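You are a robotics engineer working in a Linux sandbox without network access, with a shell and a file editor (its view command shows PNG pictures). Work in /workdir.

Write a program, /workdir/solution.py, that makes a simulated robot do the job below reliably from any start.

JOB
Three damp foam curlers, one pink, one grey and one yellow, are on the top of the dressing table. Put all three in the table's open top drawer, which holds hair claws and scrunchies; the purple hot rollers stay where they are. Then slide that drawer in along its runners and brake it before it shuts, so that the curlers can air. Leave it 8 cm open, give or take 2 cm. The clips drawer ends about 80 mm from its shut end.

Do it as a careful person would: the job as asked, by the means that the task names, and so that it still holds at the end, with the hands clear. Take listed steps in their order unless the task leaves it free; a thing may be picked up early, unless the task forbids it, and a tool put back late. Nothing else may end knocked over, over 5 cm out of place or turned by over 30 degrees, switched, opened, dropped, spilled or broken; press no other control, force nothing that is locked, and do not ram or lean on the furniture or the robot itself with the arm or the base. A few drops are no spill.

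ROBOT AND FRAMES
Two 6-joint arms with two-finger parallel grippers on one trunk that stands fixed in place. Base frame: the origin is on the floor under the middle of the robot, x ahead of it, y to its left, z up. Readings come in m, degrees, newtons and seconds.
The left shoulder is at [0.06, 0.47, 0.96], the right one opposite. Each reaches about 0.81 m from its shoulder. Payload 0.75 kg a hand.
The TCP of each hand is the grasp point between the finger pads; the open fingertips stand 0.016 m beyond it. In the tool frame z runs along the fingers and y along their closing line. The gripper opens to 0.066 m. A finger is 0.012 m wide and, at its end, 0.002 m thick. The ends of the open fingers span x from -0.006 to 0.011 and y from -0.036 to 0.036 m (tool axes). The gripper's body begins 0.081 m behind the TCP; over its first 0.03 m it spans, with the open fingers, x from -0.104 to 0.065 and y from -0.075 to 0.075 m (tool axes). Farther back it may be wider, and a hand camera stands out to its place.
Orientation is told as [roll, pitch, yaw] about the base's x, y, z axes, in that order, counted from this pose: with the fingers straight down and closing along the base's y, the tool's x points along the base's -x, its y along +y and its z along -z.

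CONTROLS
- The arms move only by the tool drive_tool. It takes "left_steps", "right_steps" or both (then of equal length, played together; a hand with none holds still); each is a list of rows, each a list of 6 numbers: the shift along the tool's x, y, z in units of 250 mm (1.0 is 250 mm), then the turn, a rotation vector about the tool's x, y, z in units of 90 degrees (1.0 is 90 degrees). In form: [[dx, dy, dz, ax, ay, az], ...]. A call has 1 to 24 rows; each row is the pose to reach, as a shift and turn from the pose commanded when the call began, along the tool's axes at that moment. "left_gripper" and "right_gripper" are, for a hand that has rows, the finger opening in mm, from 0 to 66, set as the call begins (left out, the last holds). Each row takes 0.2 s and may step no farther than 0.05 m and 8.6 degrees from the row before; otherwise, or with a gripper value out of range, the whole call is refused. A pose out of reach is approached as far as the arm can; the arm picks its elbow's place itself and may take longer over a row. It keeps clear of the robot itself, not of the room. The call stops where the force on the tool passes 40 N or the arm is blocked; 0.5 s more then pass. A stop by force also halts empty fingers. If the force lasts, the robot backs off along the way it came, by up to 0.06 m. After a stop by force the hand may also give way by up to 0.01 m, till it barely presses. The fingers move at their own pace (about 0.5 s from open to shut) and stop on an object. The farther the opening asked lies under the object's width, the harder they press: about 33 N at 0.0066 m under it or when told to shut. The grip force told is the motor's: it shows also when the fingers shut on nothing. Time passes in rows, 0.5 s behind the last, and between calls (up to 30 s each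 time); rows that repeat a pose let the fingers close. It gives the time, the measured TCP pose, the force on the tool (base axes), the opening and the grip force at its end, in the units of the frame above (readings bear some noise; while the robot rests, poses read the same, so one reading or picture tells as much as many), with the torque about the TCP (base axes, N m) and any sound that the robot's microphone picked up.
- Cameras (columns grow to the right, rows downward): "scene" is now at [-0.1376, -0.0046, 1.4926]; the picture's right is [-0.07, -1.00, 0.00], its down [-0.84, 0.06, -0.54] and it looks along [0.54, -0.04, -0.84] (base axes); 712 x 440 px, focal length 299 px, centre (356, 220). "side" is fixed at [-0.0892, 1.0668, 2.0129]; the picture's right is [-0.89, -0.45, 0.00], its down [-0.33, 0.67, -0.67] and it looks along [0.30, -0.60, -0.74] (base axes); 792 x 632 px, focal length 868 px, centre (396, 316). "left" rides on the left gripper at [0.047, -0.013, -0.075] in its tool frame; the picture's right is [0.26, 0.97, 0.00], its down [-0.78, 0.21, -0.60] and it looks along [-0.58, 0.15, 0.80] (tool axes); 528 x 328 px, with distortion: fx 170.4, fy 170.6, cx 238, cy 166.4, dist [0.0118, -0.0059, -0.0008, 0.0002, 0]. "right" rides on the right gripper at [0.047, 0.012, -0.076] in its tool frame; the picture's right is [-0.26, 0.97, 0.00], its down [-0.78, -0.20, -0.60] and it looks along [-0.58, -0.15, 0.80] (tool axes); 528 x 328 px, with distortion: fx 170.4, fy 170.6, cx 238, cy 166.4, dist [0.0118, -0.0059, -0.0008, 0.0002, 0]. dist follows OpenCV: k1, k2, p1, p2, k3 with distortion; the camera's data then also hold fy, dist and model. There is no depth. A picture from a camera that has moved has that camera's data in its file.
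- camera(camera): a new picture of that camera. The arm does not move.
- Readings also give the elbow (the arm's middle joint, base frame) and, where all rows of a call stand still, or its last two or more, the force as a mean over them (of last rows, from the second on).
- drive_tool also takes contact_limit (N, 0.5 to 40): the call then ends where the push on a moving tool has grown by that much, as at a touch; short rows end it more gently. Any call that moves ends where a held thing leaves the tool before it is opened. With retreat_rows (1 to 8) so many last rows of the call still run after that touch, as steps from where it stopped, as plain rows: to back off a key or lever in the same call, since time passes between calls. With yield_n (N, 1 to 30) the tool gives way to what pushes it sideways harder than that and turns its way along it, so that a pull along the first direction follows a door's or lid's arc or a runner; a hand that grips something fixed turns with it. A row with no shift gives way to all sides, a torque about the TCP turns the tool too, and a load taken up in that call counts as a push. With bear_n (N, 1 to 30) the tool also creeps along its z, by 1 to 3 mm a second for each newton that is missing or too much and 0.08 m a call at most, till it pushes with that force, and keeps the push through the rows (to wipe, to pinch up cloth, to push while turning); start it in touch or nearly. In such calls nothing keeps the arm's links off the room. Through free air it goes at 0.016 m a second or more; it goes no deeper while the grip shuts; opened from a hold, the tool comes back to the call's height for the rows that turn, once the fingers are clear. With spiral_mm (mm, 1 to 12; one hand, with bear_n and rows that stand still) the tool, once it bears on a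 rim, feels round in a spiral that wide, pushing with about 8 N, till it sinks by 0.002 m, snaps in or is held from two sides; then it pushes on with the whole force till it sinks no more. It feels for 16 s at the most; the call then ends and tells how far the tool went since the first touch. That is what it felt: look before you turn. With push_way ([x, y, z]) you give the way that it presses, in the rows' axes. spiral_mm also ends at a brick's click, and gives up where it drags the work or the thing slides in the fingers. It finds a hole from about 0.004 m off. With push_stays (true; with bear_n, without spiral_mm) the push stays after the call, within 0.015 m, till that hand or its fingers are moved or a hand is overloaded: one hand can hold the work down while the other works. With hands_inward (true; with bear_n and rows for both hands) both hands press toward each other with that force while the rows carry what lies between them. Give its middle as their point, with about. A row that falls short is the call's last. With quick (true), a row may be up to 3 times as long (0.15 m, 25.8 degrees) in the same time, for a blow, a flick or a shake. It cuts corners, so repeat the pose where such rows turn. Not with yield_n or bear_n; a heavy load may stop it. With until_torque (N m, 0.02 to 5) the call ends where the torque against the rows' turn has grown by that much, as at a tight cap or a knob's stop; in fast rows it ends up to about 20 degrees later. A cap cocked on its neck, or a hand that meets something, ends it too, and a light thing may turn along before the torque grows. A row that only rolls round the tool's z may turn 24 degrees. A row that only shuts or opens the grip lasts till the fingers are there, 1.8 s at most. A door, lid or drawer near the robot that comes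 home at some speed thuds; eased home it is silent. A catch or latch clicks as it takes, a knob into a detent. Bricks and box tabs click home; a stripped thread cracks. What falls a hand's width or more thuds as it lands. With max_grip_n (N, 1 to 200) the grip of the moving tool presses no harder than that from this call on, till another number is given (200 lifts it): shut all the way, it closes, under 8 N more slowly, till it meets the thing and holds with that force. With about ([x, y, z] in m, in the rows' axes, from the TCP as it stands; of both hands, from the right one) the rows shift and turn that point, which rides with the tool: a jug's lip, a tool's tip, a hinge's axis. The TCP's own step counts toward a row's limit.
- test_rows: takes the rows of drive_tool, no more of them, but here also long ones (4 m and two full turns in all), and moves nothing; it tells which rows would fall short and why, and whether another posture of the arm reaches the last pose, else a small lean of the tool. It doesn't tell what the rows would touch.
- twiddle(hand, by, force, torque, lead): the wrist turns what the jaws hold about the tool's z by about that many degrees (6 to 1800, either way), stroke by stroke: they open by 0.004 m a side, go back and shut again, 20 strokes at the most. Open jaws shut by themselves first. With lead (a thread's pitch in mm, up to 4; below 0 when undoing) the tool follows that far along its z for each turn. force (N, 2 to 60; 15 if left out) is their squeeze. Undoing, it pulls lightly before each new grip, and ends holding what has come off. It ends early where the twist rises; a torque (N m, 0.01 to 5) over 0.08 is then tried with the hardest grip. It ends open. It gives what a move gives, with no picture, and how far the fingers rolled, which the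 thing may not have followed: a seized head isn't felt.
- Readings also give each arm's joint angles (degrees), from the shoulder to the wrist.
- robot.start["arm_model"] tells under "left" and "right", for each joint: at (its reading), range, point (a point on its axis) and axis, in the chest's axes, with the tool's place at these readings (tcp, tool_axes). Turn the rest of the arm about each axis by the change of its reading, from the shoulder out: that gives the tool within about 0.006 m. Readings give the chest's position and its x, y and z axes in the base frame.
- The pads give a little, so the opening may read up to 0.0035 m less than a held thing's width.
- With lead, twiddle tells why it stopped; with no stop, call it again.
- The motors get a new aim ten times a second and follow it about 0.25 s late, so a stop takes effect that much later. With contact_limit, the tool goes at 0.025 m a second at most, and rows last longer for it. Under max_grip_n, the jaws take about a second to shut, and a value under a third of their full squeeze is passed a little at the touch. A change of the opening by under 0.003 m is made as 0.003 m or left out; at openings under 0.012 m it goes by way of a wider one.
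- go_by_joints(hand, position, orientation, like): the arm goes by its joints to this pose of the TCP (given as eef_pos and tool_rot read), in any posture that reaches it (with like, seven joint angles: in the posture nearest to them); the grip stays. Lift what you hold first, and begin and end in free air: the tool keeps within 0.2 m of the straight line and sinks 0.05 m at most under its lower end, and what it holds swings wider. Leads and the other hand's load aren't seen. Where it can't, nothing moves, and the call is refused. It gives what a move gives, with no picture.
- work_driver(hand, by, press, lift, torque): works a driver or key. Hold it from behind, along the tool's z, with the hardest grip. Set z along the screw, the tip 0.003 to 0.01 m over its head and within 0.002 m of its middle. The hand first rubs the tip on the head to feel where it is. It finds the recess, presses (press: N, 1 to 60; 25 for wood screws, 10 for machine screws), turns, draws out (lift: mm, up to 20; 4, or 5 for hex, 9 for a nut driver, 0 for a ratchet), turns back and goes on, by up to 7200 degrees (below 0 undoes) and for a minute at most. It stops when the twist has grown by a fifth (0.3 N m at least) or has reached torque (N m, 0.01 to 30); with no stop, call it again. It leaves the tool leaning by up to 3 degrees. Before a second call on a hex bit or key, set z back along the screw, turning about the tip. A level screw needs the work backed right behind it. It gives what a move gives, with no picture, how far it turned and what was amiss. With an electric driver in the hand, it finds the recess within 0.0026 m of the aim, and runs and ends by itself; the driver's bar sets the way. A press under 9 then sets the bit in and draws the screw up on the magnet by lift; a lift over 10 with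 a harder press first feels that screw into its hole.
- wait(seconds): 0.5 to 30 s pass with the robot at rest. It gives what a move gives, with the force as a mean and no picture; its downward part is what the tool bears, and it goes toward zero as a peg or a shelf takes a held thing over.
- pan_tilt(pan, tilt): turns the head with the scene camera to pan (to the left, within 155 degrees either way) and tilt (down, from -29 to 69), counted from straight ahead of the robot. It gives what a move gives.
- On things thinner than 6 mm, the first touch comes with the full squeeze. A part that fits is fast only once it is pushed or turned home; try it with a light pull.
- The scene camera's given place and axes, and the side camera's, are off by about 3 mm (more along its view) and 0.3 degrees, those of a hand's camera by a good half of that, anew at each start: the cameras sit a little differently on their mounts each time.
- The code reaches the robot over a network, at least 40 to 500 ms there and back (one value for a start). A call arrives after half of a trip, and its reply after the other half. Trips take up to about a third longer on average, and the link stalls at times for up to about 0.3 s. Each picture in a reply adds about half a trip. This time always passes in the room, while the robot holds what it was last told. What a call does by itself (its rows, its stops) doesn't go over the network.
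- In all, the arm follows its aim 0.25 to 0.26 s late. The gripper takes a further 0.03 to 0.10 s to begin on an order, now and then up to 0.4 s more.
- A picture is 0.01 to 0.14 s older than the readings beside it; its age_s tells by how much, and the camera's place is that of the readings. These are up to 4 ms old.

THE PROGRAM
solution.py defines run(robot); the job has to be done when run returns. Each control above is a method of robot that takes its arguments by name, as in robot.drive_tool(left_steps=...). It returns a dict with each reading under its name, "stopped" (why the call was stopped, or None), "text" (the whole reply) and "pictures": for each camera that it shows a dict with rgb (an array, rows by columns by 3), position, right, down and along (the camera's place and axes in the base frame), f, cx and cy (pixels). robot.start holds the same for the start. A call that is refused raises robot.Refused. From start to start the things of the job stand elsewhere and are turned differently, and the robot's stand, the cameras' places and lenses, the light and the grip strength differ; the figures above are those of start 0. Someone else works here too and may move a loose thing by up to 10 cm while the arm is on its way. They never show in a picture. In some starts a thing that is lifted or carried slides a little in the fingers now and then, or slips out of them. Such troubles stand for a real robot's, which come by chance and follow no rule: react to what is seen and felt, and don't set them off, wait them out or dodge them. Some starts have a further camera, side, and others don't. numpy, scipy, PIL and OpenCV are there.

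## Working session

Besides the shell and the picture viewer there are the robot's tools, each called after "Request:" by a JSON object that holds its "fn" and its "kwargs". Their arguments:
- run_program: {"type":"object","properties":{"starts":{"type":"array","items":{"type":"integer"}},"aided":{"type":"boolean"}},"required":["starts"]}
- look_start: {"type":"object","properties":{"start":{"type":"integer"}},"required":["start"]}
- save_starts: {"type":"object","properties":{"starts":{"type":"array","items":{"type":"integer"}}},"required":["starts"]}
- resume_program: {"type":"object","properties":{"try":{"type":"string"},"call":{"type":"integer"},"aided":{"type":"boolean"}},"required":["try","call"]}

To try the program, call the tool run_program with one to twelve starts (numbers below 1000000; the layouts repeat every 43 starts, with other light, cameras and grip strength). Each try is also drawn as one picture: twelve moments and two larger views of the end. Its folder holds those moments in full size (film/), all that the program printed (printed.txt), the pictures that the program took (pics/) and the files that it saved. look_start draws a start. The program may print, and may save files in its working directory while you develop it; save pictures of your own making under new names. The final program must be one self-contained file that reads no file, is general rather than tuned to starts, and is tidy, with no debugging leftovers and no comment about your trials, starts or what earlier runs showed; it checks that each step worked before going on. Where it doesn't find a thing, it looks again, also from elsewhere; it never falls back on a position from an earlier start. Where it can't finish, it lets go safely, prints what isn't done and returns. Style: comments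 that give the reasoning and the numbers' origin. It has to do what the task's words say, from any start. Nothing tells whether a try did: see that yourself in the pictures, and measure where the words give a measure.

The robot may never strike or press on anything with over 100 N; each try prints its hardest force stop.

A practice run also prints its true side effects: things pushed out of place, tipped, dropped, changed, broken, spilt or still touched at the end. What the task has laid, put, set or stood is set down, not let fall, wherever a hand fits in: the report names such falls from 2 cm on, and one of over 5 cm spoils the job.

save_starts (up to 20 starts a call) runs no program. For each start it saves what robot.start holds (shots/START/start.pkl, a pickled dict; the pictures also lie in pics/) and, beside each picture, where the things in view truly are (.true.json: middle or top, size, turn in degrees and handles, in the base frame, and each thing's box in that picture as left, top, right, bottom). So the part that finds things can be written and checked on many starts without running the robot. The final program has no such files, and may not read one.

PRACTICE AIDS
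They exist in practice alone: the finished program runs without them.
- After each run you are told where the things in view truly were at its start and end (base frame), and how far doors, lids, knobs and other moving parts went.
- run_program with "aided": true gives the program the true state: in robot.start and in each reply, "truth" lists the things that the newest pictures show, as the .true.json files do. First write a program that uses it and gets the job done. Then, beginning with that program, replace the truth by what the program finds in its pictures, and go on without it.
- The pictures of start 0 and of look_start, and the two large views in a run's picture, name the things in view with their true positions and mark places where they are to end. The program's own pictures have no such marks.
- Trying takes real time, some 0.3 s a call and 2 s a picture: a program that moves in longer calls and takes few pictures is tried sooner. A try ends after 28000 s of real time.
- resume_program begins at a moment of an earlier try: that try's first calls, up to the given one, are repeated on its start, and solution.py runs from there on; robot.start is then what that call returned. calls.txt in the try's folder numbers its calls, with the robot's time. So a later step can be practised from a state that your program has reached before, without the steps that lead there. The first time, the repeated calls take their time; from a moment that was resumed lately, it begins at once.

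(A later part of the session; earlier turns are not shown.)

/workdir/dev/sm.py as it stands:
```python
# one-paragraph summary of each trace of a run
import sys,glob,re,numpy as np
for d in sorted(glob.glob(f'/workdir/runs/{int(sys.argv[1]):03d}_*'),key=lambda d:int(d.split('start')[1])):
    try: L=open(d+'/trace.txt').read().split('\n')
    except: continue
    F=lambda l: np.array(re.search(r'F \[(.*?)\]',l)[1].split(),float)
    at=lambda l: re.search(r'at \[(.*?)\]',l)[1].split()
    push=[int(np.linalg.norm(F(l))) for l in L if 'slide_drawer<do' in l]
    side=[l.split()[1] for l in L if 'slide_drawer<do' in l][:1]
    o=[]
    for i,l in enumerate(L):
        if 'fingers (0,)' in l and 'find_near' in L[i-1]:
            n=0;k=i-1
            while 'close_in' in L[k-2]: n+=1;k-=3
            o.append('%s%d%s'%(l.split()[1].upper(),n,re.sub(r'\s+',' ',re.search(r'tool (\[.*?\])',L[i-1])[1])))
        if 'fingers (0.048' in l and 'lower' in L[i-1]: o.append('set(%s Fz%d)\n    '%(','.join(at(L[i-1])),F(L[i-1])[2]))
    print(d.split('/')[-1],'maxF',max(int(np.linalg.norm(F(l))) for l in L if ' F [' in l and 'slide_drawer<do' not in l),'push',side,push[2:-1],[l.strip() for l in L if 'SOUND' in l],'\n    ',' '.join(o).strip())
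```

Request:
{"fn": "run_program", "kwargs": {"starts": [47,49,56,68,75,45,48,51,59,60,61,54], "aided": true}}

```text
start 47: the program ran to its end; ended at 406 s after 206 calls; force stops 0; side effects: none; picture: runs/015_start47/film.png
truly, at the start (base frame, m): foam curler middle [0.691, 0.125, 0.891], turned 147.0 degrees; clips drawer top [0.567, -0.221, 0.665], turned -84.0 degrees; foam curler middle [0.552, 0.212, 0.891], turned 176.0 degrees; foam curler middle [0.586, 0.135, 0.891], turned 106.0 degrees; clips drawer middle [0.498, -0.229, 0.699], slid to 0.21 (shut 0.0, open 0.385); powder compact lid middle [0.483, 0.725, 0.875], turned to -0.0 degrees (shut 0.0, open 125.0); powder compact middle [0.483, 0.725, 0.866], turned -70.0 degrees; hot roller middle [0.507, 0.597, 0.891], turned -84.0 degrees; hot roller middle [0.515, 0.527, 0.891], turned -84.0 degrees; nail polish cap middle [0.595, -0.289, 0.902], turned -84.0 degrees; makeup brush middle [0.546, -0.114, 0.866], turned -84.0 degrees; nail polish bottle middle [0.595, -0.289, 0.879], turned -84.0 degrees; steamer key middle [0.616, 0.778, 0.922], slid to -0.0 (shut 0.0, open 0.002); hot roller middle [0.522, 0.458, 0.891], turned -84.0 degrees; hot roller switch middle [0.633, 0.5, 0.897], turned to -8.0 degrees (shut -8.0, open 8.0); facial steamer middle [0.692, 0.809, 0.973], turned -84.0 degrees
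truly, at the end (base frame, m): foam curler middle [0.574, -0.288, 0.696], turned -163.0 degrees; foam curler middle [0.567, -0.238, 0.696], turned -157.0 degrees; foam curler middle [0.56, -0.188, 0.696], turned -138.0 degrees; clips drawer middle [0.629, -0.214, 0.699], slid to 0.0786 (shut 0.0, open 0.385); hot roller middle [0.507, 0.597, 0.891], turned -84.0 degrees; hot roller middle [0.515, 0.527, 0.891], turned -84.0 degrees; powder compact lid middle [0.483, 0.725, 0.875], turned to -0.0 degrees (shut 0.0, open 125.0); powder compact middle [0.483, 0.725, 0.866], turned -70.0 degrees; hot roller middle [0.522, 0.458, 0.891], turned -84.0 degrees; steamer key middle [0.616, 0.778, 0.922], slid to -0.0 (shut 0.0, open 0.002)
truly, parts that move: clips drawer slides from 0 (shut) to 385 (open) mm: 210 at the start, 78.6 to 210 on the way, 78.6 at the end; powder compact lid turns from 0 (shut) to 125 (open) degrees: -0 at the start, -0 to -0 on the way, -0 at the end; steamer key slides from 0 (shut) to 2 (open) mm: -0 at the start, -0 to -0 on the way, -0 at the end; hot roller switch turns from -8 (shut) to 8 (open) degrees: -8 at the start, -8 to -8 on the way, -8 at the end; battery cover turns from 0 (shut) to 100 (open) degrees: -0 at the start, -0 to -0 on the way, -0 at the end; mirror light key slides from 0 (shut) to 2 (open) mm: -0 at the start, -0 to -0 on the way, -0 at the end; makeup mirror head turns from 0 (shut) to 40 (open) degrees: 0 at the start, 0 to 0 on the way, 0 at the end; hair dryer switch slides from 0 (shut) to 16 (open) mm: -0 at the start, -0 to -0 on the way, -0 at the end
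Looking again: the yellow curler is not before the left hand.
Done: the curlers are in the drawer, 78 mm open.

start 49: the program ran to its end; ended at 377 s after 199 calls; force stops 0; side effects: none; picture: runs/015_start49/film.png
truly, at the start (base frame, m): foam curler middle [0.644, 0.134, 0.891], turned 106.0 degrees; clips drawer top [0.592, -0.137, 0.665], turned -94.0 degrees; foam curler middle [0.691, 0.254, 0.891], turned -84.0 degrees; foam curler middle [0.722, 0.171, 0.891], turned -102.0 degrees; clips drawer middle [0.524, -0.133, 0.699], slid to 0.21 (shut 0.0, open 0.385); nail polish cap middle [0.608, -0.209, 0.902], turned -94.0 degrees; makeup brush middle [0.59, -0.028, 0.866], turned -94.0 degrees; nail polish bottle middle [0.608, -0.209, 0.879], turned -94.0 degrees; scrunchie middle [0.403, -0.153, 0.675], turned -90.0 degrees; scrunchie middle [0.412, -0.051, 0.675], turned -96.0 degrees; hair claw jaw middle [0.391, 0.04, 0.68], turned to -0.0 degrees (shut 0.0, open 42.0)
truly, at the end (base frame, m): foam curler middle [0.588, -0.115, 0.696], turned -110.0 degrees; foam curler middle [0.586, -0.165, 0.696], turned 67.0 degrees; foam curler middle [0.583, -0.212, 0.696], turned 112.0 degrees; clips drawer middle [0.651, -0.141, 0.699], slid to 0.0818 (shut 0.0, open 0.385); hairbrush middle [0.559, -0.606, 0.88], turned -91.0 degrees
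truly, parts that move: clips drawer slides from 0 (shut) to 385 (open) mm: 210 at the start, 81.8 to 210 on the way, 81.8 at the end; hair claw jaw turns from 0 (shut) to 42 (open) degrees: -0 at the start, -0 to -0 on the way, -0 at the end; battery cover turns from 0 (shut) to 100 (open) degrees: -0 at the start, -0 to -0 on the way, -0 at the end; mirror light key slides from 0 (shut) to 2 (open) mm: -0 at the start, -0 to -0 on the way, -0 at the end; makeup mirror head turns from 0 (shut) to 40 (open) degrees: 0 at the start, 0 to 0 on the way, 0 at the end; hot roller switch turns from -8 (shut) to 8 (open) degrees: -8 at the start, -8 to -8 on the way, -8 at the end; hair dryer switch slides from 0 (shut) to 16 (open) mm: -0 at the start, -0 to -0 on the way, -0 at the end; hair claw jaw turns from 0 (shut) to 42 (open) degrees: -0 at the start, -0 to -0 on the way, -0 at the end
Looking again: the yellow curler is not before the left hand.
Done: the curlers are in the drawer, 80 mm open.

start 56: the program ran to its end; ended at 422 s after 195 calls; force stops 0; side effects: none; picture: runs/015_start56/film.png
truly, at the start (base frame, m): foam curler middle [0.754, 0.25, 0.891], turned -81.0 degrees; clips drawer top [0.597, -0.102, 0.665], turned -90.0 degrees; foam curler middle [0.56, 0.203, 0.891], turned 84.0 degrees; foam curler middle [0.654, 0.19, 0.891], turned -86.0 degrees; clips drawer middle [0.528, -0.102, 0.699], slid to 0.21 (shut 0.0, open 0.385); hot roller middle [0.621, 0.719, 0.891], turned -90.0 degrees; hot roller middle [0.622, 0.649, 0.891], turned -90.0 degrees; powder compact lid middle [0.61, 0.848, 0.875], turned to -0.0 degrees (shut 0.0, open 125.0); powder compact middle [0.61, 0.848, 0.866], turned -76.0 degrees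; makeup brush middle [0.587, 0.007, 0.866], turned -90.0 degrees; nail polish cap middle [0.618, -0.172, 0.902], turned -90.0 degrees; hot roller middle [0.622, 0.579, 0.891], turned -90.0 degrees; nail polish bottle middle [0.618, -0.172, 0.879], turned -90.0 degrees; scrunchie middle [0.41, -0.131, 0.675], turned -86.0 degrees; scrunchie middle [0.411, -0.029, 0.675], turned -92.0 degrees; hair claw middle [0.401, 0.059, 0.688], turned -94.0 degrees
truly, at the end (base frame, m): foam curler middle [0.606, -0.152, 0.696], turned 89.0 degrees; foam curler middle [0.602, -0.065, 0.696], turned -103.0 degrees; foam curler middle [0.603, -0.104, 0.696], turned 62.0 degrees; clips drawer middle [0.656, -0.101, 0.699], slid to 0.082 (shut 0.0, open 0.385); hairbrush middle [0.597, -0.571, 0.88], turned -87.0 degrees; hot roller middle [0.622, 0.579, 0.891], turned -90.0 degrees; hot roller middle [0.622, 0.649, 0.891], turned -90.0 degrees
truly, parts that move: clips drawer slides from 0 (shut) to 385 (open) mm: 210 at the start, 82 to 210 on the way, 82 at the end; powder compact lid turns from 0 (shut) to 125 (open) degrees: -0 at the start, -0 to -0 on the way, -0 at the end; hair claw jaw turns from 0 (shut) to 42 (open) degrees: -0 at the start, -0 to -0 on the way, -0 at the end; battery cover turns from 0 (shut) to 100 (open) degrees: -0 at the start, -0 to -0 on the way, -0 at the end; mirror light key slides from 0 (shut) to 2 (open) mm: -0 at the start, -0 to -0 on the way, -0 at the end; hair claw jaw turns from 0 (shut) to 42 (open) degrees: -0 at the start, -0 to -0 on the way, -0 at the end; hair claw jaw turns from 0 (shut) to 42 (open) degrees: -0 at the start, -0 to -0 on the way, -0 at the end; hair claw jaw turns from 0 (shut) to 42 (open) degrees: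 -0 at the start, -0 to -0 on the way, -0 at the end
Done: the curlers are in the drawer, 82 mm open.

start 68: the program ran to its end; ended at 385 s after 203 calls; force stops 0; side effects: none; picture: runs/015_start68/film.png
truly, at the start (base frame, m): foam curler middle [0.53, 0.122, 0.891], turned 8.0 degrees; clips drawer top [0.575, -0.193, 0.665], turned -87.0 degrees; foam curler middle [0.53, 0.283, 0.891], turned -176.0 degrees; foam curler middle [0.549, 0.223, 0.891], turned 0.0 degrees; clips drawer middle [0.506, -0.197, 0.699], slid to 0.21 (shut 0.0, open 0.385); powder compact lid middle [0.543, 0.756, 0.875], turned to -0.0 degrees (shut 0.0, open 125.0); hot roller middle [0.56, 0.627, 0.891], turned -87.0 degrees; powder compact middle [0.543, 0.756, 0.866], turned -73.0 degrees; hot roller middle [0.564, 0.557, 0.891], turned -87.0 degrees; makeup brush middle [0.56, -0.085, 0.866], turned -87.0 degrees; nail polish cap middle [0.6, -0.262, 0.902], turned -87.0 degrees; hot roller middle [0.568, 0.487, 0.891], turned -87.0 degrees; nail polish bottle middle [0.6, -0.262, 0.879], turned -87.0 degrees; steamer key middle [0.678, 0.802, 0.922], slid to -0.0 (shut 0.0, open 0.002); scrunchie middle [0.385, -0.13, 0.675], turned -89.0 degrees; scrunchie middle [0.389, -0.232, 0.675], turned -83.0 degrees
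truly, at the end (base frame, m): foam curler middle [0.582, -0.174, 0.696], turned -54.0 degrees; foam curler middle [0.591, -0.279, 0.696], turned -159.0 degrees; foam curler middle [0.587, -0.226, 0.696], turned -23.0 degrees; clips drawer middle [0.637, -0.19, 0.699], slid to 0.0792 (shut 0.0, open 0.385); hot roller middle [0.56, 0.627, 0.891], turned -87.0 degrees; hot roller middle [0.564, 0.557, 0.891], turned -87.0 degrees; hot roller middle [0.568, 0.487, 0.891], turned -87.0 degrees; powder compact lid middle [0.543, 0.756, 0.875], turned to -0.0 degrees (shut 0.0, open 125.0); powder compact middle [0.543, 0.756, 0.866], turned -73.0 degrees; hairbrush middle [0.598, -0.663, 0.88], turned -84.0 degrees
truly, parts that move: clips drawer slides from 0 (shut) to 385 (open) mm: 210 at the start, 79.2 to 210 on the way, 79.2 at the end; powder compact lid turns from 0 (shut) to 125 (open) degrees: -0 at the start, -0 to -0 on the way, -0 at the end; steamer key slides from 0 (shut) to 2 (open) mm: -0 at the start, -0 to -0 on the way, -0 at the end; hair claw jaw turns from 0 (shut) to 42 (open) degrees: -0 at the start, -0 to -0 on the way, -0 at the end; battery cover turns from 0 (shut) to 100 (open) degrees: -0 at the start, -0 to -0 on the way, -0 at the end; mirror light key slides from 0 (shut) to 2 (open) mm: -0 at the start, -0 to -0 on the way, -0 at the end; hair claw jaw turns from 0 (shut) to 42 (open) degrees: -0 at the start, -0 to -0 on the way, -0 at the end; hair claw jaw turns from 0 (shut) to 42 (open) degrees: -0 at the start, -0 to -0 on the way, -0 at the end
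Looking again: the grey curler is not before the left hand.
Done: the curlers are in the drawer, 80 mm open.

start 75: the program ran to its end; ended at 248 s after 158 calls; force stops 0; side effects: none; picture: runs/015_start75/film.png
truly, at the start (base frame, m): foam curler middle [0.579, 0.268, 0.891], turned -96.0 degrees; clips drawer top [0.587, -0.057, 0.665], turned -91.0 degrees; foam curler middle [0.598, 0.199, 0.891], turned -10.0 degrees; foam curler middle [0.657, 0.249, 0.891], turned 172.0 degrees; clips drawer middle [0.519, -0.056, 0.699], slid to 0.21 (shut 0.0, open 0.385); rechargeable battery middle [0.599, 0.492, 0.867], turned -91.0 degrees; nail polish cap middle [0.607, -0.128, 0.902], turned -91.0 degrees; lipstick cap middle [0.689, 0.491, 0.911], turned -91.0 degrees; makeup brush middle [0.58, 0.052, 0.866], turned -91.0 degrees; nail polish bottle middle [0.607, -0.128, 0.879], turned -91.0 degrees; lipstick middle [0.689, 0.491, 0.875], turned -91.0 degrees; scrunchie middle [0.4, -0.081, 0.675], turned -88.0 degrees; hair claw jaw middle [0.417, -0.193, 0.68], turned to -0.0 degrees (shut 0.0, open 42.0); hot roller middle [0.632, 0.622, 0.891], turned -91.0 degrees; scrunchie middle [0.403, 0.021, 0.675], turned -93.0 degrees; hair claw middle [0.435, -0.196, 0.688], turned -99.0 degrees
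truly, at the end (base frame, m): foam curler middle [0.594, -0.016, 0.696], turned -165.0 degrees; foam curler middle [0.597, -0.061, 0.696], turned -70.0 degrees; foam curler middle [0.592, -0.122, 0.696], turned 167.0 degrees; clips drawer middle [0.651, -0.059, 0.699], slid to 0.078 (shut 0.0, open 0.385); hairbrush middle [0.575, -0.527, 0.88], turned -88.0 degrees; rechargeable battery middle [0.599, 0.492, 0.867], turned -91.0 degrees; hot roller middle [0.632, 0.622, 0.891], turned -91.0 degrees
truly, parts that move: clips drawer slides from 0 (shut) to 385 (open) mm: 210 at the start, 78 to 210 on the way, 78 at the end; hair claw jaw turns from 0 (shut) to 42 (open) degrees: -0 at the start, -0 to -0 on the way, -0 at the end; battery cover turns from 0 (shut) to 100 (open) degrees: -0 at the start, -0 to -0 on the way, -0 at the end; mirror light key slides from 0 (shut) to 2 (open) mm: -0 at the start, -0 to -0 on the way, -0 at the end; hair dryer switch slides from 0 (shut) to 16 (open) mm: -0 at the start, -0 to -0 on the way, -0 at the end; hair claw jaw turns from 0 (shut) to 42 (open) degrees: -0 at the start, -0 to -0 on the way, -0 at the end; hair claw jaw turns from 0 (shut) to 42 (open) degrees: -0 at the start, -0 to -0 on the way, -0 at the end; hair claw jaw turns from 0 (shut) to 42 (open) degrees: -0 at the start, -0 to -0 on the way, -0 at the end
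Done: the curlers are in the drawer, 77 mm open.

start 45: the program ran to its end; ended at 87 s after 53 calls; force stops 3, the hardest at 40 N; side effects: curler is still touched; picture: runs/015_start45/film.png
truly, at the start (base frame, m): foam curler middle [0.594, 0.16, 0.891], turned -123.0 degrees; clips drawer top [0.605, -0.078, 0.665], turned -83.0 degrees; foam curler middle [0.543, 0.366, 0.891], turned 2.0 degrees; foam curler middle [0.724, 0.394, 0.891], turned -79.0 degrees; clips drawer middle [0.537, -0.086, 0.699], slid to 0.21 (shut 0.0, open 0.385); makeup brush middle [0.583, 0.029, 0.866], turned -83.0 degrees; nail polish cap middle [0.634, -0.145, 0.902], turned -83.0 degrees; nail polish bottle middle [0.634, -0.145, 0.879], turned -83.0 degrees; scrunchie middle [0.412, -0.026, 0.675], turned -85.0 degrees; scrunchie middle [0.422, -0.127, 0.675], turned -80.0 degrees; hair claw jaw middle [0.375, 0.06, 0.68], turned to -0.0 degrees (shut 0.0, open 42.0); hair claw middle [0.393, 0.061, 0.688], turned -88.0 degrees; hair claw jaw middle [0.434, 0.066, 0.68], turned to -0.0 degrees (shut 0.0, open 42.0)
truly, at the end (base frame, m): foam curler middle [0.61, 0.092, 0.891], turned -120.0 degrees; foam curler middle [0.5, -0.069, 0.789], turned -112.0 degrees; foam curler middle [0.724, 0.394, 0.891], turned -79.0 degrees; clips drawer middle [0.537, -0.086, 0.699], slid to 0.21 (shut 0.0, open 0.385); scrunchie middle [0.511, -0.014, 0.675], turned -87.0 degrees; makeup brush middle [0.583, 0.029, 0.866], turned -83.0 degrees; scrunchie middle [0.412, -0.026, 0.675], turned -85.0 degrees; scrunchie middle [0.422, -0.127, 0.675], turned -80.0 degrees; nail polish bottle middle [0.634, -0.145, 0.879], turned -83.0 degrees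; hair claw jaw middle [0.498, 0.073, 0.68], turned to -0.0 degrees (shut 0.0, open 42.0); hair claw middle [0.452, 0.069, 0.688], turned -82.0 degrees; hair claw middle [0.516, 0.077, 0.688], turned -78.0 degrees; hair claw jaw middle [0.434, 0.066, 0.68], turned to -0.0 degrees (shut 0.0, open 42.0); nail polish cap middle [0.634, -0.145, 0.902], turned -83.0 degrees; hair claw jaw middle [0.56, 0.081, 0.68], turned to -0.0 degrees (shut 0.0, open 42.0); hair claw middle [0.578, 0.084, 0.688], turned -80.0 degrees
truly, parts that move: clips drawer slides from 0 (shut) to 385 (open) mm: 210 at the start, 210 to 210 on the way, 210 at the end; hair claw jaw turns from 0 (shut) to 42 (open) degrees: -0 at the start, -0 to -0 on the way, -0 at the end; hair claw jaw turns from 0 (shut) to 42 (open) degrees: -0 at the start, -0 to -0 on the way, -0 at the end; hair claw jaw turns from 0 (shut) to 42 (open) degrees: -0 at the start, -0 to -0 on the way, -0 at the end; powder compact lid turns from 0 (shut) to 125 (open) degrees: -0 at the start, -0 to -0 on the way, -0 at the end; hair dryer switch slides from 0 (shut) to 16 (open) mm: -0 at the start, -0 to -0 on the way, -0 at the end; mirror light key slides from 0 (shut) to 2 (open) mm: -0 at the start, -0 to -0 on the way, -0 at the end; battery cover turns from 0 (shut) to 100 (open) degrees: -0 at the start, -0 to -0 on the way, -0 at the end
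Looking again: the pink curler is not before the left hand.
Trying another way: the left arm was stopped in row 4 (left hand): the force on the tool passed its limit at 40 N (the readings are from after the stop); the commanded pose is now the measured one.
Giving up: the left arm was stopped in row 4 (left hand): the force on the tool passed its limit at 40 N (the readings are from after the stop); the commanded pose is now the measured one.
The left hand is not clear: the left arm was stopped in row 4 (left hand): the force on the tool passed its limit at 40 N (the readings are from after the stop); the commanded pose is now the measured one.
Not done: the pink curler is not seen in the drawer; the grey curler is not seen in the drawer; the yellow curler is not seen in the drawer; the drawer does not stand 8 cm open.

start 48: the program ran to its end; ended at 327 s after 194 calls; force stops 0; side effects: none; picture: runs/015_start48/film.png
truly, at the start (base frame, m): foam curler middle [0.615, 0.264, 0.891], turned 140.0 degrees; clips drawer top [0.592, -0.155, 0.665], turned -89.0 degrees; foam curler middle [0.554, 0.153, 0.891], turned 98.0 degrees; foam curler middle [0.704, 0.208, 0.891], turned 178.0 degrees; clips drawer middle [0.523, -0.156, 0.699], slid to 0.21 (shut 0.0, open 0.385); hot roller middle [0.605, 0.666, 0.891], turned -89.0 degrees; powder compact lid middle [0.592, 0.796, 0.875], turned to -0.0 degrees (shut 0.0, open 125.0); powder compact middle [0.592, 0.796, 0.866], turned -75.0 degrees; hot roller middle [0.607, 0.596, 0.891], turned -89.0 degrees; makeup brush middle [0.58, -0.046, 0.866], turned -89.0 degrees; hot roller middle [0.608, 0.526, 0.891], turned -89.0 degrees; nail polish cap middle [0.614, -0.224, 0.902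], turned -89.0 degrees; nail polish bottle middle [0.614, -0.224, 0.879], turned -89.0 degrees; scrunchie middle [0.405, -0.084, 0.675], turned -91.0 degrees; hair claw middle [0.394, 0.004, 0.688], turned -93.0 degrees; scrunchie middle [0.405, -0.186, 0.675], turned -85.0 degrees
truly, at the end (base frame, m): foam curler middle [0.594, -0.174, 0.696], turned -175.0 degrees; foam curler middle [0.593, -0.129, 0.696], turned -144.0 degrees; foam curler middle [0.597, -0.225, 0.696], turned 157.0 degrees; clips drawer middle [0.653, -0.153, 0.699], slid to 0.0799 (shut 0.0, open 0.385); hot roller middle [0.607, 0.596, 0.891], turned -89.0 degrees; hot roller middle [0.605, 0.666, 0.891], turned -89.0 degrees; hot roller middle [0.608, 0.526, 0.891], turned -89.0 degrees; hairbrush middle [0.599, -0.624, 0.88], turned -86.0 degrees
truly, parts that move: clips drawer slides from 0 (shut) to 385 (open) mm: 210 at the start, 79.9 to 210 on the way, 79.9 at the end; powder compact lid turns from 0 (shut) to 125 (open) degrees: -0 at the start, -0 to -0 on the way, -0 at the end; hair claw jaw turns from 0 (shut) to 42 (open) degrees: -0 at the start, -0 to -0 on the way, -0 at the end; battery cover turns from 0 (shut) to 100 (open) degrees: -0 at the start, -0 to -0 on the way, -0 at the end; mirror light key slides from 0 (shut) to 2 (open) mm: -0 at the start, -0 to -0 on the way, -0 at the end; hair claw jaw turns from 0 (shut) to 42 (open) degrees: -0 at the start, -0 to -0 on the way, -0 at the end; hair claw jaw turns from 0 (shut) to 42 (open) degrees: -0 at the start, -0 to -0 on the way, -0 at the end; hair claw jaw turns from 0 (shut) to 42 (open) degrees: -0 at the start, -0 to -0 on the way, -0 at the end
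Looking again: the grey curler is not before the left hand.
Done: the curlers are in the drawer, 78 mm open.

start 51: the program ran to its end; ended at 350 s after 186 calls; force stops 0; side effects: none; picture: runs/015_start51/film.png
truly, at the start (base frame, m): foam curler middle [0.622, 0.182, 0.891], turned 168.0 degrees; clips drawer top [0.625, -0.103, 0.665], turned -86.0 degrees; foam curler middle [0.573, 0.317, 0.891], turned 91.0 degrees; foam curler middle [0.697, 0.389, 0.891], turned 105.0 degrees; clips drawer middle [0.557, -0.108, 0.699], slid to 0.21 (shut 0.0, open 0.385); hot roller middle [0.597, 0.717, 0.891], turned -86.0 degrees; powder compact lid middle [0.578, 0.846, 0.875], turned to -0.0 degrees (shut 0.0, open 125.0); powder compact middle [0.578, 0.846, 0.866], turned -72.0 degrees; hot roller middle [0.602, 0.647, 0.891], turned -86.0 degrees; makeup brush middle [0.608, 0.004, 0.866], turned -86.0 degrees; hot roller middle [0.607, 0.577, 0.891], turned -86.0 degrees; nail polish cap middle [0.651, -0.172, 0.902], turned -86.0 degrees; nail polish bottle middle [0.651, -0.172, 0.879], turned -86.0 degrees; hair claw jaw middle [0.402, 0.045, 0.68], turned to -0.0 degrees (shut 0.0, open 42.0); scrunchie middle [0.435, -0.042, 0.675], turned -88.0 degrees; hair claw middle [0.42, 0.045, 0.688], turned -90.0 degrees
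truly, at the end (base frame, m): foam curler middle [0.632, -0.148, 0.696], turned -179.0 degrees; foam curler middle [0.627, -0.089, 0.696], turned -110.0 degrees; foam curler middle [0.634, -0.213, 0.696], turned -66.0 degrees; clips drawer middle [0.682, -0.099, 0.699], slid to 0.0846 (shut 0.0, open 0.385); hot roller middle [0.602, 0.647, 0.891], turned -86.0 degrees; hot roller middle [0.607, 0.577, 0.891], turned -86.0 degrees; hot roller middle [0.597, 0.717, 0.891], turned -86.0 degrees
truly, parts that move: clips drawer slides from 0 (shut) to 385 (open) mm: 210 at the start, 84.6 to 210 on the way, 84.6 at the end; powder compact lid turns from 0 (shut) to 125 (open) degrees: -0 at the start, -0 to -0 on the way, -0 at the end; hair claw jaw turns from 0 (shut) to 42 (open) degrees: -0 at the start, -0 to -0 on the way, -0 at the end; hair claw jaw turns from 0 (shut) to 42 (open) degrees: -0 at the start, -0 to -0 on the way, -0 at the end; hair claw jaw turns from 0 (shut) to 42 (open) degrees: -0 at the start, -0 to -0 on the way, -0 at the end; battery cover turns from 0 (shut) to 100 (open) degrees: -0 at the start, -0 to -0 on the way, -0 at the end; mirror light key slides from 0 (shut) to 2 (open) mm: -0 at the start, -0 to -0 on the way, -0 at the end; hot roller switch turns from -8 (shut) to 8 (open) degrees: -8 at the start, -8 to -8 on the way, -8 at the end
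Done: the curlers are in the drawer, 84 mm open.

start 59: the program ran to its end; ended at 305 s after 163 calls; force stops 0; side effects: none; picture: runs/015_start59/film.png
truly, at the start (base frame, m): foam curler middle [0.571, 0.216, 0.891], turned -148.0 degrees; clips drawer top [0.613, -0.049, 0.665], turned -84.0 degrees; foam curler middle [0.649, 0.427, 0.891], turned -83.0 degrees; foam curler middle [0.546, 0.365, 0.891], turned -174.0 degrees; clips drawer middle [0.545, -0.057, 0.699], slid to 0.21 (shut 0.0, open 0.385); makeup brush middle [0.592, 0.058, 0.866], turned -84.0 degrees; nail polish cap middle [0.641, -0.116, 0.902], turned -84.0 degrees; nail polish bottle middle [0.641, -0.116, 0.879], turned -84.0 degrees; rechargeable battery middle [0.554, 0.497, 0.867], turned -84.0 degrees; scrunchie middle [0.429, -0.097, 0.675], turned -80.0 degrees; scrunchie middle [0.42, 0.004, 0.675], turned -86.0 degrees; hair claw jaw middle [0.384, 0.091, 0.68], turned to -0.0 degrees (shut 0.0, open 42.0); hair claw middle [0.402, 0.091, 0.688], turned -88.0 degrees; lipstick cap middle [0.643, 0.508, 0.911], turned -84.0 degrees
truly, at the end (base frame, m): foam curler middle [0.61, -0.071, 0.696], turned 129.0 degrees; foam curler middle [0.616, -0.127, 0.696], turned 120.0 degrees; foam curler middle [0.607, -0.015, 0.696], turned 115.0 degrees; clips drawer middle [0.671, -0.043, 0.699], slid to 0.0831 (shut 0.0, open 0.385); hot roller middle [0.569, 0.63, 0.891], turned -84.0 degrees; hot roller middle [0.562, 0.7, 0.891], turned -84.0 degrees; rechargeable battery middle [0.554, 0.497, 0.867], turned -84.0 degrees; hot roller middle [0.554, 0.769, 0.891], turned -84.0 degrees
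truly, parts that move: clips drawer slides from 0 (shut) to 385 (open) mm: 210 at the start, 83.1 to 210 on the way, 83.1 at the end; hair claw jaw turns from 0 (shut) to 42 (open) degrees: -0 at the start, -0 to -0 on the way, -0 at the end; battery cover turns from 0 (shut) to 100 (open) degrees: -0 at the start, -0 to -0 on the way, -0 at the end; mirror light key slides from 0 (shut) to 2 (open) mm: -0 at the start, -0 to -0 on the way, -0 at the end; hot roller switch turns from -8 (shut) to 8 (open) degrees: -8 at the start, -8 to -8 on the way, -8 at the end; makeup mirror head turns from 0 (shut) to 40 (open) degrees: 0 at the start, 0 to 0 on the way, 0 at the end; hair dryer switch slides from 0 (shut) to 16 (open) mm: -0 at the start, -0 to -0 on the way, -0 at the end; hair claw jaw turns from 0 (shut) to 42 (open) degrees: -0 at the start, -0 to -0 on the way, -0 at the end
Done: the curlers are in the drawer, 82 mm open.

start 60: the program ran to its end; ended at 334 s after 193 calls; force stops 0; side effects: none; picture: runs/015_start60/film.png
truly, at the start (base frame, m): foam curler middle [0.646, 0.221, 0.891], turned -93.0 degrees; clips drawer top [0.622, -0.11, 0.665], turned -85.0 degrees; foam curler middle [0.607, 0.162, 0.891], turned -83.0 degrees; foam curler middle [0.637, 0.309, 0.891], turned -1.0 degrees; clips drawer middle [0.554, -0.115, 0.699], slid to 0.21 (shut 0.0, open 0.385); rechargeable battery middle [0.58, 0.438, 0.867], turned -85.0 degrees; makeup brush middle [0.605, -0.002, 0.866], turned -85.0 degrees; lipstick cap middle [0.67, 0.445, 0.911], turned -85.0 degrees; nail polish cap middle [0.649, -0.178, 0.902], turned -85.0 degrees; lipstick middle [0.67, 0.445, 0.875], turned -85.0 degrees; nail polish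 bottle middle [0.649, -0.178, 0.879], turned -85.0 degrees; scrunchie middle [0.438, -0.152, 0.675], turned -82.0 degrees; hair claw jaw middle [0.398, 0.037, 0.68], turned to -0.0 degrees (shut 0.0, open 42.0); hair claw middle [0.416, 0.037, 0.688], turned -90.0 degrees; scrunchie middle [0.432, -0.051, 0.675], turned -87.0 degrees; hair claw jaw middle [0.457, 0.041, 0.68], turned to -0.0 degrees (shut 0.0, open 42.0)
truly, at the end (base frame, m): foam curler middle [0.626, -0.18, 0.696], turned 82.0 degrees; foam curler middle [0.622, -0.133, 0.696], turned 56.0 degrees; foam curler middle [0.618, -0.086, 0.696], turned -18.0 degrees; clips drawer middle [0.678, -0.106, 0.699], slid to 0.0859 (shut 0.0, open 0.385); hot roller middle [0.594, 0.64, 0.891], turned -85.0 degrees; hot roller middle [0.6, 0.57, 0.891], turned -85.0 degrees; hot roller middle [0.589, 0.71, 0.891], turned -85.0 degrees
truly, parts that move: clips drawer slides from 0 (shut) to 385 (open) mm: 210 at the start, 85.9 to 210 on the way, 85.9 at the end; hair claw jaw turns from 0 (shut) to 42 (open) degrees: -0 at the start, -0 to -0 on the way, -0 at the end; hair claw jaw turns from 0 (shut) to 42 (open) degrees: -0 at the start, -0 to -0 on the way, -0 at the end; hair claw jaw turns from 0 (shut) to 42 (open) degrees: -0 at the start, -0 to -0 on the way, -0 at the end; battery cover turns from 0 (shut) to 100 (open) degrees: -0 at the start, -0 to -0 on the way, -0 at the end; mirror light key slides from 0 (shut) to 2 (open) mm: -0 at the start, -0 to -0 on the way, -0 at the end; makeup mirror head turns from 0 (shut) to 40 (open) degrees: 0 at the start, 0 to 0 on the way, 0 at the end; hot roller switch turns from -8 (shut) to 8 (open) degrees: -8 at the start, -8 to -8 on the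 way, -8 at the end
Done: the curlers are in the drawer, 85 mm open.

start 61: the program ran to its end; ended at 363 s after 206 calls; force stops 0; side effects: none; picture: runs/015_start61/film.png
truly, at the start (base frame, m): foam curler middle [0.612, 0.19, 0.891], turned -99.0 degrees; clips drawer top [0.619, -0.08, 0.665], turned -88.0 degrees; foam curler middle [0.615, 0.378, 0.891], turned 98.0 degrees; foam curler middle [0.599, 0.311, 0.891], turned 93.0 degrees; clips drawer middle [0.55, -0.083, 0.699], slid to 0.21 (shut 0.0, open 0.385); makeup brush middle [0.605, 0.028, 0.866], turned -88.0 degrees; rechargeable battery middle [0.597, 0.469, 0.867], turned -88.0 degrees; nail polish cap middle [0.643, -0.149, 0.902], turned -88.0 degrees; nail polish bottle middle [0.643, -0.149, 0.879], turned -88.0 degrees; hair claw jaw middle [0.4, 0.075, 0.68], turned to -0.0 degrees (shut 0.0, open 42.0); hair claw middle [0.418, 0.074, 0.688], turned -92.0 degrees; scrunchie middle [0.433, -0.116, 0.675], turned -84.0 degrees; scrunchie middle [0.43, -0.014, 0.675], turned -90.0 degrees; hair claw jaw middle [0.459, 0.076, 0.68], turned to -0.0 degrees (shut 0.0, open 42.0); hair claw middle [0.477, 0.078, 0.688], turned -86.0 degrees; lipstick cap middle [0.687, 0.473, 0.911], turned -88.0 degrees
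truly, at the end (base frame, m): 
truly, parts that move: clips drawer slides from 0 (shut) to 385 (open) mm: 210 at the start, 80.7 to 210 on the way, 80.7 at the end; hair claw jaw turns from 0 (shut) to 42 (open) degrees: -0 at the start, -0 to -0 on the way, -0 at the end; hair claw jaw turns from 0 (shut) to 42 (open) degrees: -0 at the start, -0 to -0 on the way, -0 at the end; hair claw jaw turns from 0 (shut) to 42 (open) degrees: -0 at the start, -0 to -0 on the way, -0 at the end; hair dryer switch slides from 0 (shut) to 16 (open) mm: -0 at the start, -0 to -0 on the way, -0 at the end; mirror light key slides from 0 (shut) to 2 (open) mm: -0 at the start, -0 to -0 on the way, -0 at the end; battery cover turns from 0 (shut) to 100 (open) degrees: -0 at the start, -0 to -0 on the way, -0 at the end; hair claw jaw turns from 0 (shut) to 42 (open) degrees: -0 at the start, -0 to -0 on the way, -0 at the end
Looking again: the yellow curler is not before the left hand.
Done: the curlers are in the drawer, 81 mm open.

start 54: the program ran to its end; ended at 384 s after 185 calls; force stops 1, the hardest at 40 N; side effects: none; picture: runs/015_start54/film.png
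truly, at the start (base frame, m): foam curler middle [0.661, 0.172, 0.891], turned 100.0 degrees; clips drawer top [0.617, -0.145, 0.665], turned -87.0 degrees; foam curler middle [0.626, 0.241, 0.891], turned -85.0 degrees; foam curler middle [0.747, 0.21, 0.891], turned -5.0 degrees; clips drawer middle [0.548, -0.149, 0.699], slid to 0.21 (shut 0.0, open 0.385); nail polish cap middle [0.641, -0.214, 0.902], turned -87.0 degrees; makeup brush middle [0.602, -0.037, 0.866], turned -87.0 degrees; nail polish bottle middle [0.641, -0.214, 0.879], turned -87.0 degrees; scrunchie middle [0.431, -0.183, 0.675], turned -84.0 degrees; hot roller middle [0.604, 0.675, 0.891], turned -87.0 degrees; scrunchie middle [0.428, -0.081, 0.675], turned -89.0 degrees; hot roller middle [0.608, 0.606, 0.891], turned -87.0 degrees; hair claw jaw middle [0.457, -0.292, 0.68], turned to -0.0 degrees (shut 0.0, open 42.0); hair claw jaw middle [0.396, 0.008, 0.68], turned to -0.0 degrees (shut 0.0, open 42.0); powder compact lid middle [0.587, 0.805, 0.875], turned to -0.0 degrees (shut 0.0, open 125.0); hot roller middle [0.612, 0.536, 0.891], turned -87.0 degrees
truly, at the end (base frame, m): 
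truly, parts that move: clips drawer slides from 0 (shut) to 385 (open) mm: 210 at the start, 80.8 to 210 on the way, 80.8 at the end; hair claw jaw turns from 0 (shut) to 42 (open) degrees: -0 at the start, -0 to -0 on the way, -0 at the end; hair claw jaw turns from 0 (shut) to 42 (open) degrees: -0 at the start, -0 to -0 on the way, -0 at the end; powder compact lid turns from 0 (shut) to 125 (open) degrees: -0 at the start, -0 to -0 on the way, -0 at the end; battery cover turns from 0 (shut) to 100 (open) degrees: -0 at the start, -0 to -0 on the way, -0 at the end; mirror light key slides from 0 (shut) to 2 (open) mm: -0 at the start, -0 to -0 on the way, -0 at the end; makeup mirror head turns from 0 (shut) to 40 (open) degrees: 0 at the start, 0 to 0 on the way, 0 at the end; hot roller switch turns from -8 (shut) to 8 (open) degrees: -8 at the start, -8 to -8 on the way, -8 at the end
Done: the curlers are in the drawer, 81 mm open.
```

```bash
cd /workdir/dev && python3 sm.py 15
```

```text
015_start45 maxF 30 push [] [] [] 
     L3[ 5.7 -2.8 9.5]
015_start47 maxF 31 push ['r'] [20, 21, 10, 7, 19, 26, 5, 4, 13, 16, 23] [] 
     L3[10.7 0.9 9.8] R3[ 0.5 1.5 12.8] set(-67,31,709 Fz10)
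     L3[ 6.7 2.5 12.3] R3[ 1.4 0.5 15.9] set(-67,-18,711 Fz11)
     L3[11.6 0.6 8.8] R3[ 1.2 2. 14.2] set(-69,-70,709 Fz8)
015_start48 maxF 28 push ['r'] [11, 12, 9, 17, 7, 21, 22, 16] [] 
     L3[11.1 -0.5 9.9] R3[ 1.3 -0.9 16.2] set(-69,31,710 Fz9)
     L3[ 8. -1.6 11.7] R3[ 1.4 -0.8 16. ] set(-68,-10,710 Fz8)
     L3[10.2 -0.9 10. ] R3[ 1.9 -0. 15.2] set(-69,-65,708 Fz7)
015_start49 maxF 29 push ['r'] [17, 20, 9, 12, 13, 26, 13, 16, 15, 20, 27] [] 
     L3[11.6 -0.5 10.3] R3[-0.3 0.4 14.2] set(-68,28,709 Fz7)
     L3[ 7.6 -1.2 11.6] R3[ 0.7 -1. 13.4] set(-68,-21,708 Fz8)
     L3[14. 0.3 5.5] R3[ 0.4 3.9 12.5] set(-68,-67,708 Fz7)
015_start51 maxF 28 push ['r'] [17, 24, 9, 18, 13, 17, 22] [] 
     L3[8.3 0.2 9.3] R3[ 5.4 6.5 14.6] set(-67,35,709 Fz11)
     L3[10.9 -1.1 11.2] R3[ 7.1 6.2 11.6] set(-66,-5,703 Fz9)
     L3[16.3 1.2 8.1] R3[ 2.9 2.8 14.2] set(-70,-86,710 Fz10)
015_start54 maxF 36 push ['r'] [9, 14, 7, 12, 8, 12, 21] [] 
     L3[11.2 -0.2 11. ] R3[ 1.1 -0.3 15.7] set(-67,27,711 Fz7)
     L3[ 8. 1.4 10.9] R3[ 0.8 0.8 16.1] set(-73,-21,710 Fz7)
     L3[14.5 0.4 6.2] R3[ 1.4 0. 14.6] set(-70,-69,710 Fz6)
015_start56 maxF 28 push ['r'] [24, 26, 8, 12, 19, 30, 30, 12, 5, 6, 13, 17, 20] [] 
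     L3[11.8 2.6 12.6] R3[-0. 1.7 15.8] set(-68,32,710 Fz8)
     L3[8.6 3.3 8.7] R3[ 1.3 2.3 12.8] set(-66,-5,710 Fz10)
     L3[12.9 0.1 7.4] R3[ 0.6 2.7 13.2] set(-66,-55,712 Fz5)
015_start59 maxF 29 push ['r'] [9, 13, 8, 14, 9, 13, 20] [] 
     L3[ 9.9 0.6 11.4] set(-64,20,711 Fz10)
     L3[10. -0.5 11.2] R3[ 0.8 1.2 13.6] set(-70,-22,709 Fz7)
     L3[10.2 -0.3 11.2] R3[ 2.3 2.9 14.8] set(-70,-71,707 Fz9)
015_start60 maxF 28 push ['r'] [16, 19, 7, 6, 17, 25, 28, 14, 12, 5, 8, 8, 14] [] 
     L3[ 9.5 1. 10.4] R3[ 1.5 -0.8 14.8] set(-70,24,707 Fz9)
     L3[ 8.9 0.8 11. ] R3[ 1.3 -0.4 15.3] set(-67,-23,712 Fz6)
     L3[ 8.5 1.3 10.4] R3[ 1.3 -2. 17.9] set(-70,-69,713 Fz8)
015_start61 maxF 30 push ['r'] [17, 17, 7, 16, 7, 17, 23, 19, 3, 4, 5, 10, 6] [] 
     L3[11.4 0.3 10.1] R3[ 3.6 0.8 14.5] set(-70,34,709 Fz6)
     L4[ 8.1 -0.7 9.4] R3[-0.1 1.8 16.4] set(-70,-20,708 Fz6)
     L3[ 9.4 -0.2 11.6] R3[ 0.3 0.5 16.7] set(-69,-71,711 Fz6)
015_start68 maxF 31 push ['r'] [10, 20, 9, 16, 9, 19, 23, 23] [] 
     L3[ 9.4 1.7 10.3] R3[ 1.8 -0.9 13.8] set(-70,23,711 Fz11)
     L3[9.6 0.1 9.2] R3[ 0.6 1.8 16.3] set(-70,-26,712 Fz11)
     L3[ 7. -0.4 12.5] R3[ 0.1 -0.1 15.6] set(-66,-77,706 Fz15)
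015_start75 maxF 29 push ['r'] [16, 15, 9, 20, 10, 29, 27, 21, 5, 9, 5, 7, 16, 11] [] 
     L3[ 9.1 -0.1 10.3] set(-63,13,707 Fz10)
     L3[ 8.8 0. 11.5] set(-65,-7,708 Fz8)
     L3[ 9.5 -0.5 9.7] R3[ 2.3 -0.9 15.4] set(-70,-57,711 Fz7)
```

```bash
cd /workdir/runs; tail -42 015_start45/trace.txt | cut -c1-180; ls 015_start45/film
```

```text
  [pic 7 left] 
     find_near yellow [ 41.2 441.  893.7] tilt 1 m 0.98 tool [ 9.4  1.4 66.2] [30.2 -1.5] vs true [-0.4 -4.   2.7] tilt 0 
41.2 l close_in<pick at [ 31 436 925] err [ 2.6 -2.6 -0.9] 0deg F [-1 -1  4] op 0.066 q [ 21  15 101 -27  42  57] 
  [pic 8 left] 
     find_near yellow [ 41.5 440.9 893. ] tilt 2 m 0.98 tool [ 6.5  2.3 33.8] [31.4 -1.4] vs true [-0.1 -4.   2. ] tilt 0 
42.7 l close_in<pick at [ 41 443 904] err [3.2 1.9 1.8] 1deg F [-13   4   2] op 0.066 q [ 19  18 100 -28  41  57] 
  [pic 9 left] 
     find_near yellow [ 41.5 440.5 893.6] tilt 3 m 0.99 tool [ 5.7 -2.8  9.5] [32.3 -2.7] vs true [-0.  -4.4  2.6] tilt 0 
48.1 l fingers (0,) 0.0204 0.066 9.0 
49.9 l pick<fetch_one at [ 36 443 959] err [ 6.7  1.7 17.5] 2deg F [ 2  0 -8] op 0.0201 q [ 19  14  95 -24  50  51] 
51.2 l pick<fetch_one at [   0  430 1025] err [-3.6 -1.8 -4.1] 1deg F [15 -5  0] op 0.0201 q [ 24   4  96 -24  57  51] 
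     plan_berth left [-69.4  40.3 709.9] tilt 40 score 41.6 
     plan_berth right [-70.1  32.  712.5] tilt 0 score 53.4 
     plan_berth left [-69.4  40.3 709.9] tilt 40 score 41.6 
54.2 l bring_over_drawer<line_up at [  -3  182 1032] err [ -3.2   1.4 -13.3] 1deg F [-14  12  -5] op 0.0201 q [38 22 74 -1 43  1] 
56.5 l bring_over_drawer<line_up at [ -83   98 1019] err [1.  1.5 0.6] 0deg F [-15  13  -5] op 0.0201 q [ 44  27  69  22  47 -53] 
  [pic 10 left] 
     find_near yellow [ -82.9   96.7 1009. ] tilt 19 m 0.93 tool [ 5.1 -2.1  8.9] [26.6  0.6] vs true [-4.6  0.6 -1. ] tilt 18 
     plan_berth left [-67.3  38.9 710. ] tilt 40 score 43.8 
58.6 l stow<deliver at [-69  38 919] err [-0.1 -2.8  0.3] 1deg F [-14  17   0] op 0.0201 q [ 47  43  58  22  40 -53] 
60.4 l stow<deliver at [-67  33 850] err [-8.7  1.9 -2. ] 0deg F [ 3 -2  5] op 0.0201 q [ 47  50  61  27  31 -59] 
61.9 l lower<stow at [-67  37 827] err [-0.  -0.3  1.8] 1deg F [ 2 -2  5] op 0.0201 q [ 46  51  63  30  28 -63] 
63.5 l lower<stow at [-67  39 803] err [ 1.7 -0.2  0.6] 0deg F [-5  6  4] op 0.0201 q [ 46  53  63  32  27 -65] 
65.0 l lower<stow at [-65  37 796] err [-10.8   5.4  -9.9] 1deg F [-18  15  16] op 0.0201 q [ 46  54  63  34  25 -68] 
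66.8 l lower<stow at [-63  31 797] err [-19.2   9.  -11.6] 3deg F [-5  4  0] op 0.0201 q [ 47  55  62  35  24 -70] row 4 (left hand): the force on the tool passed its limit at 40 N
68.4 l fingers (0,) 0.0201 0.066 8.5 
70.0 l rise<fetch_one at [-65  34 896] err [17.  -8.3 14.3] 2deg F [ 0 -1 -8] op 0.0201 q [ 46  46  59  23  36 -56] 
     plan_berth left [-67.3  38.9 710. ] tilt 40 score 43.8 
     plan_berth left [-67.3  38.9 710. ] tilt 40 score 43.8 
71.8 l bring_over_drawer<line_up at [ -82   93 1026] err [-6.7  2.  -2.6] 1deg F [ 15 -15   0] op 0.0201 q [ 44  27  67  21  47 -53] 
  [pic 11 left] 
     find_near yellow [ -83.1   93.3 1015.7] tilt 22 m 0.93 tool [ 6.7 -3.4  7.9] [22.7 -0.4] vs true [-5.3  2.2 -1.3] tilt 19 
     plan_berth left [-65.5  39.1 710.8] tilt 40 score 42.4 
73.8 l stow<fetch_one at [-65  43 943] err [-10.8   5.7 -20.4] 1deg F [-14  17   0] op 0.0201 q [ 46  41  59  22  40 -53] 
76.0 l stow<fetch_one at [-61  36 847] err [-4.1  4.5 -1.3] 1deg F [ 2 -1  4] op 0.0201 q [ 46  50  61  29  30 -61] 
77.6 l lower<stow at [-66  38 826] err [-1.3 -0.4 -0.3] 0deg F [ 2 -2  5] op 0.0201 q [ 46  51  62  30  29 -63] 
79.1 l lower<stow at [-66  38 804] err [-0.3 -1.1 -0. ] 0deg F [0 0 5] op 0.0201 q [ 46  53  62  32  27 -65] 
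80.7 l lower<stow at [-64  35 796] err [-11.5   3.7  -8.5] 2deg F [-18  17  17] op 0.0201 q [ 46  55  62  34  25 -68] 
82.4 l lower<stow at [-63  31 797] err [-19.7   6.9 -11.8] 3deg F [-4  2  0] op 0.0201 q [ 46  55  62  35  24 -70] row 4 (left hand): the force on the tool passed its limit at 40 N
84.0 l fingers (0,) 0.0201 0.066 8.4 
84.9 l let_go<run at [-62  28 797] err [-14.9   6.  -12.4] 2deg F [-14  12  14] op 0.0201 q [ 47  55  62  38  23 -73] 
86.8 l lower<let_go at [-60  20 798] err [-20.3   8.9  -9.8] 3deg F [-8  8  1] op 0.0201 q [ 47  56  61  40  21 -77] row 4 (left hand): the force on the tool passed its limit at 40
00_0s.png
01_9s.png
02_11s.png
03_22s.png
04_31s.png
05_37s.png
06_43s.png
07_54s.png
08_60s.png
09_72s.png
10_78s.png
11_87s.png
```

View /workdir/runs/015_start45/film.png

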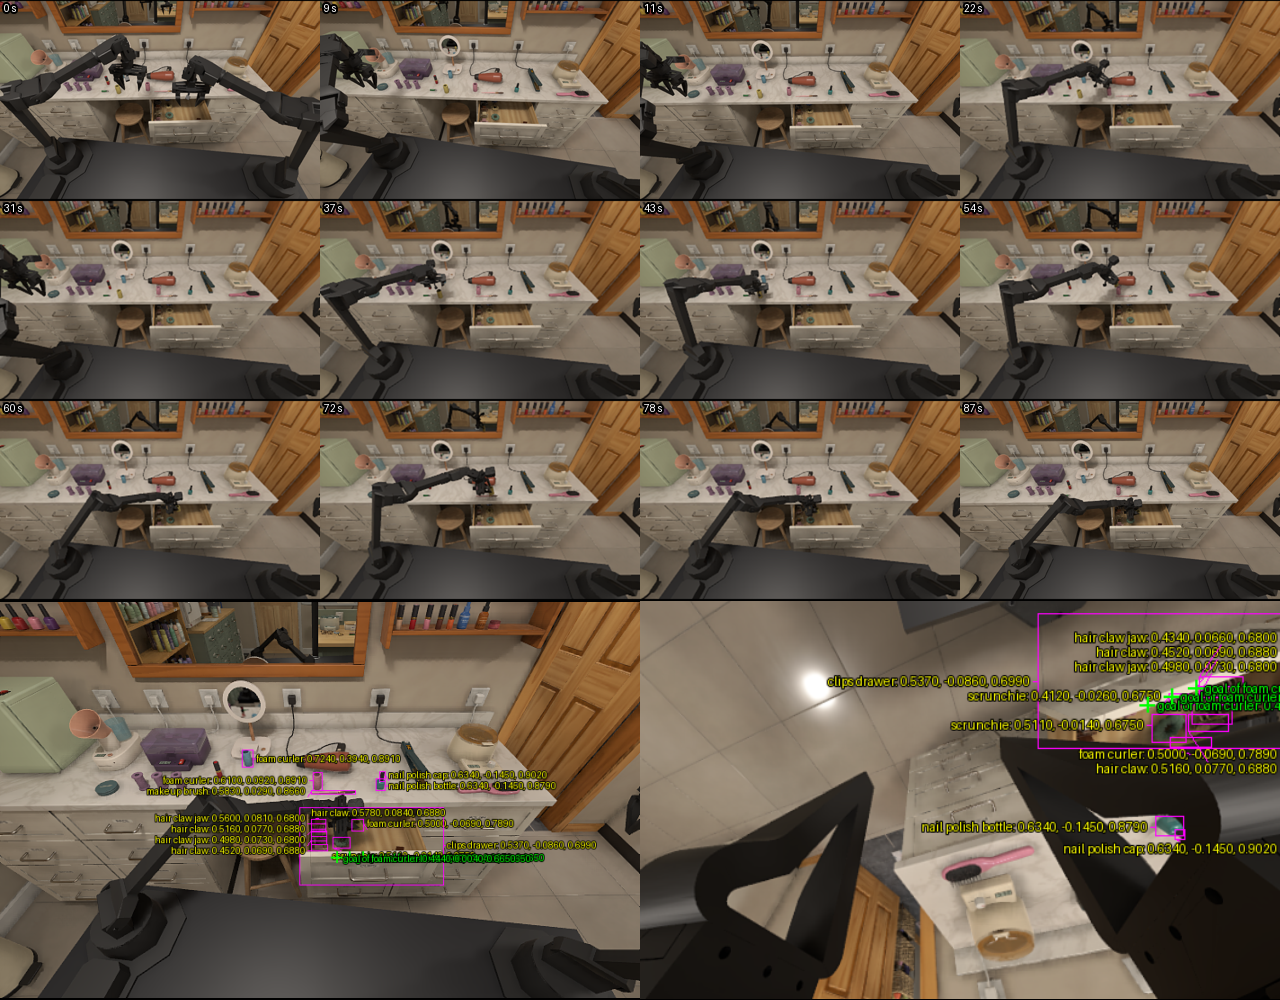

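```bash
cd /workdir/runs/015_start45; ls pics | tail -8; tail -22 calls.txt | cut -c1-100; python3 -c "
import cv2
a=cv2.imread('film/11_87s.png');print(a.shape);h,w=a.shape[:2]
cv2.imwrite('/workdir/dev/v/a.png',cv2.resize(a[int(h*.38):int(h*.75),int(w*.27):int(w*.72)],None,fx=3.5,fy=3.5,interpolation=cv2.INTER_CUBIC))"; grep -h "plan_berth left" ../0*/trace.txt | awk '{print $(NF-2)}' | sort | uniq -c
```

```text
031_left.json
031_left.png
034_left.json
034_left.png
042_left.json
042_left.png
054_left.json
054_left.png
32 54.2 s drive_tool
33 56.5 s drive_tool
34 56.8 s camera
35 58.6 s drive_tool
36 60.4 s drive_tool
37 61.9 s drive_tool
38 63.5 s drive_tool
39 65.0 s drive_tool
40 66.8 s drive_tool
41 68.4 s drive_tool
42 70.0 s drive_tool
43 71.8 s drive_tool
44 72.1 s camera
45 73.8 s drive_tool
46 76.0 s drive_tool
47 77.6 s drive_tool
48 79.1 s drive_tool
49 80.7 s drive_tool
50 82.4 s drive_tool
51 84.0 s drive_tool
52 84.9 s drive_tool
53 86.8 s drive_tool
(400, 640, 3)
      1 0
     13 10
     36 15
     13 20
     27 25
     23 30
     33 35
     18 40
      4 5
```

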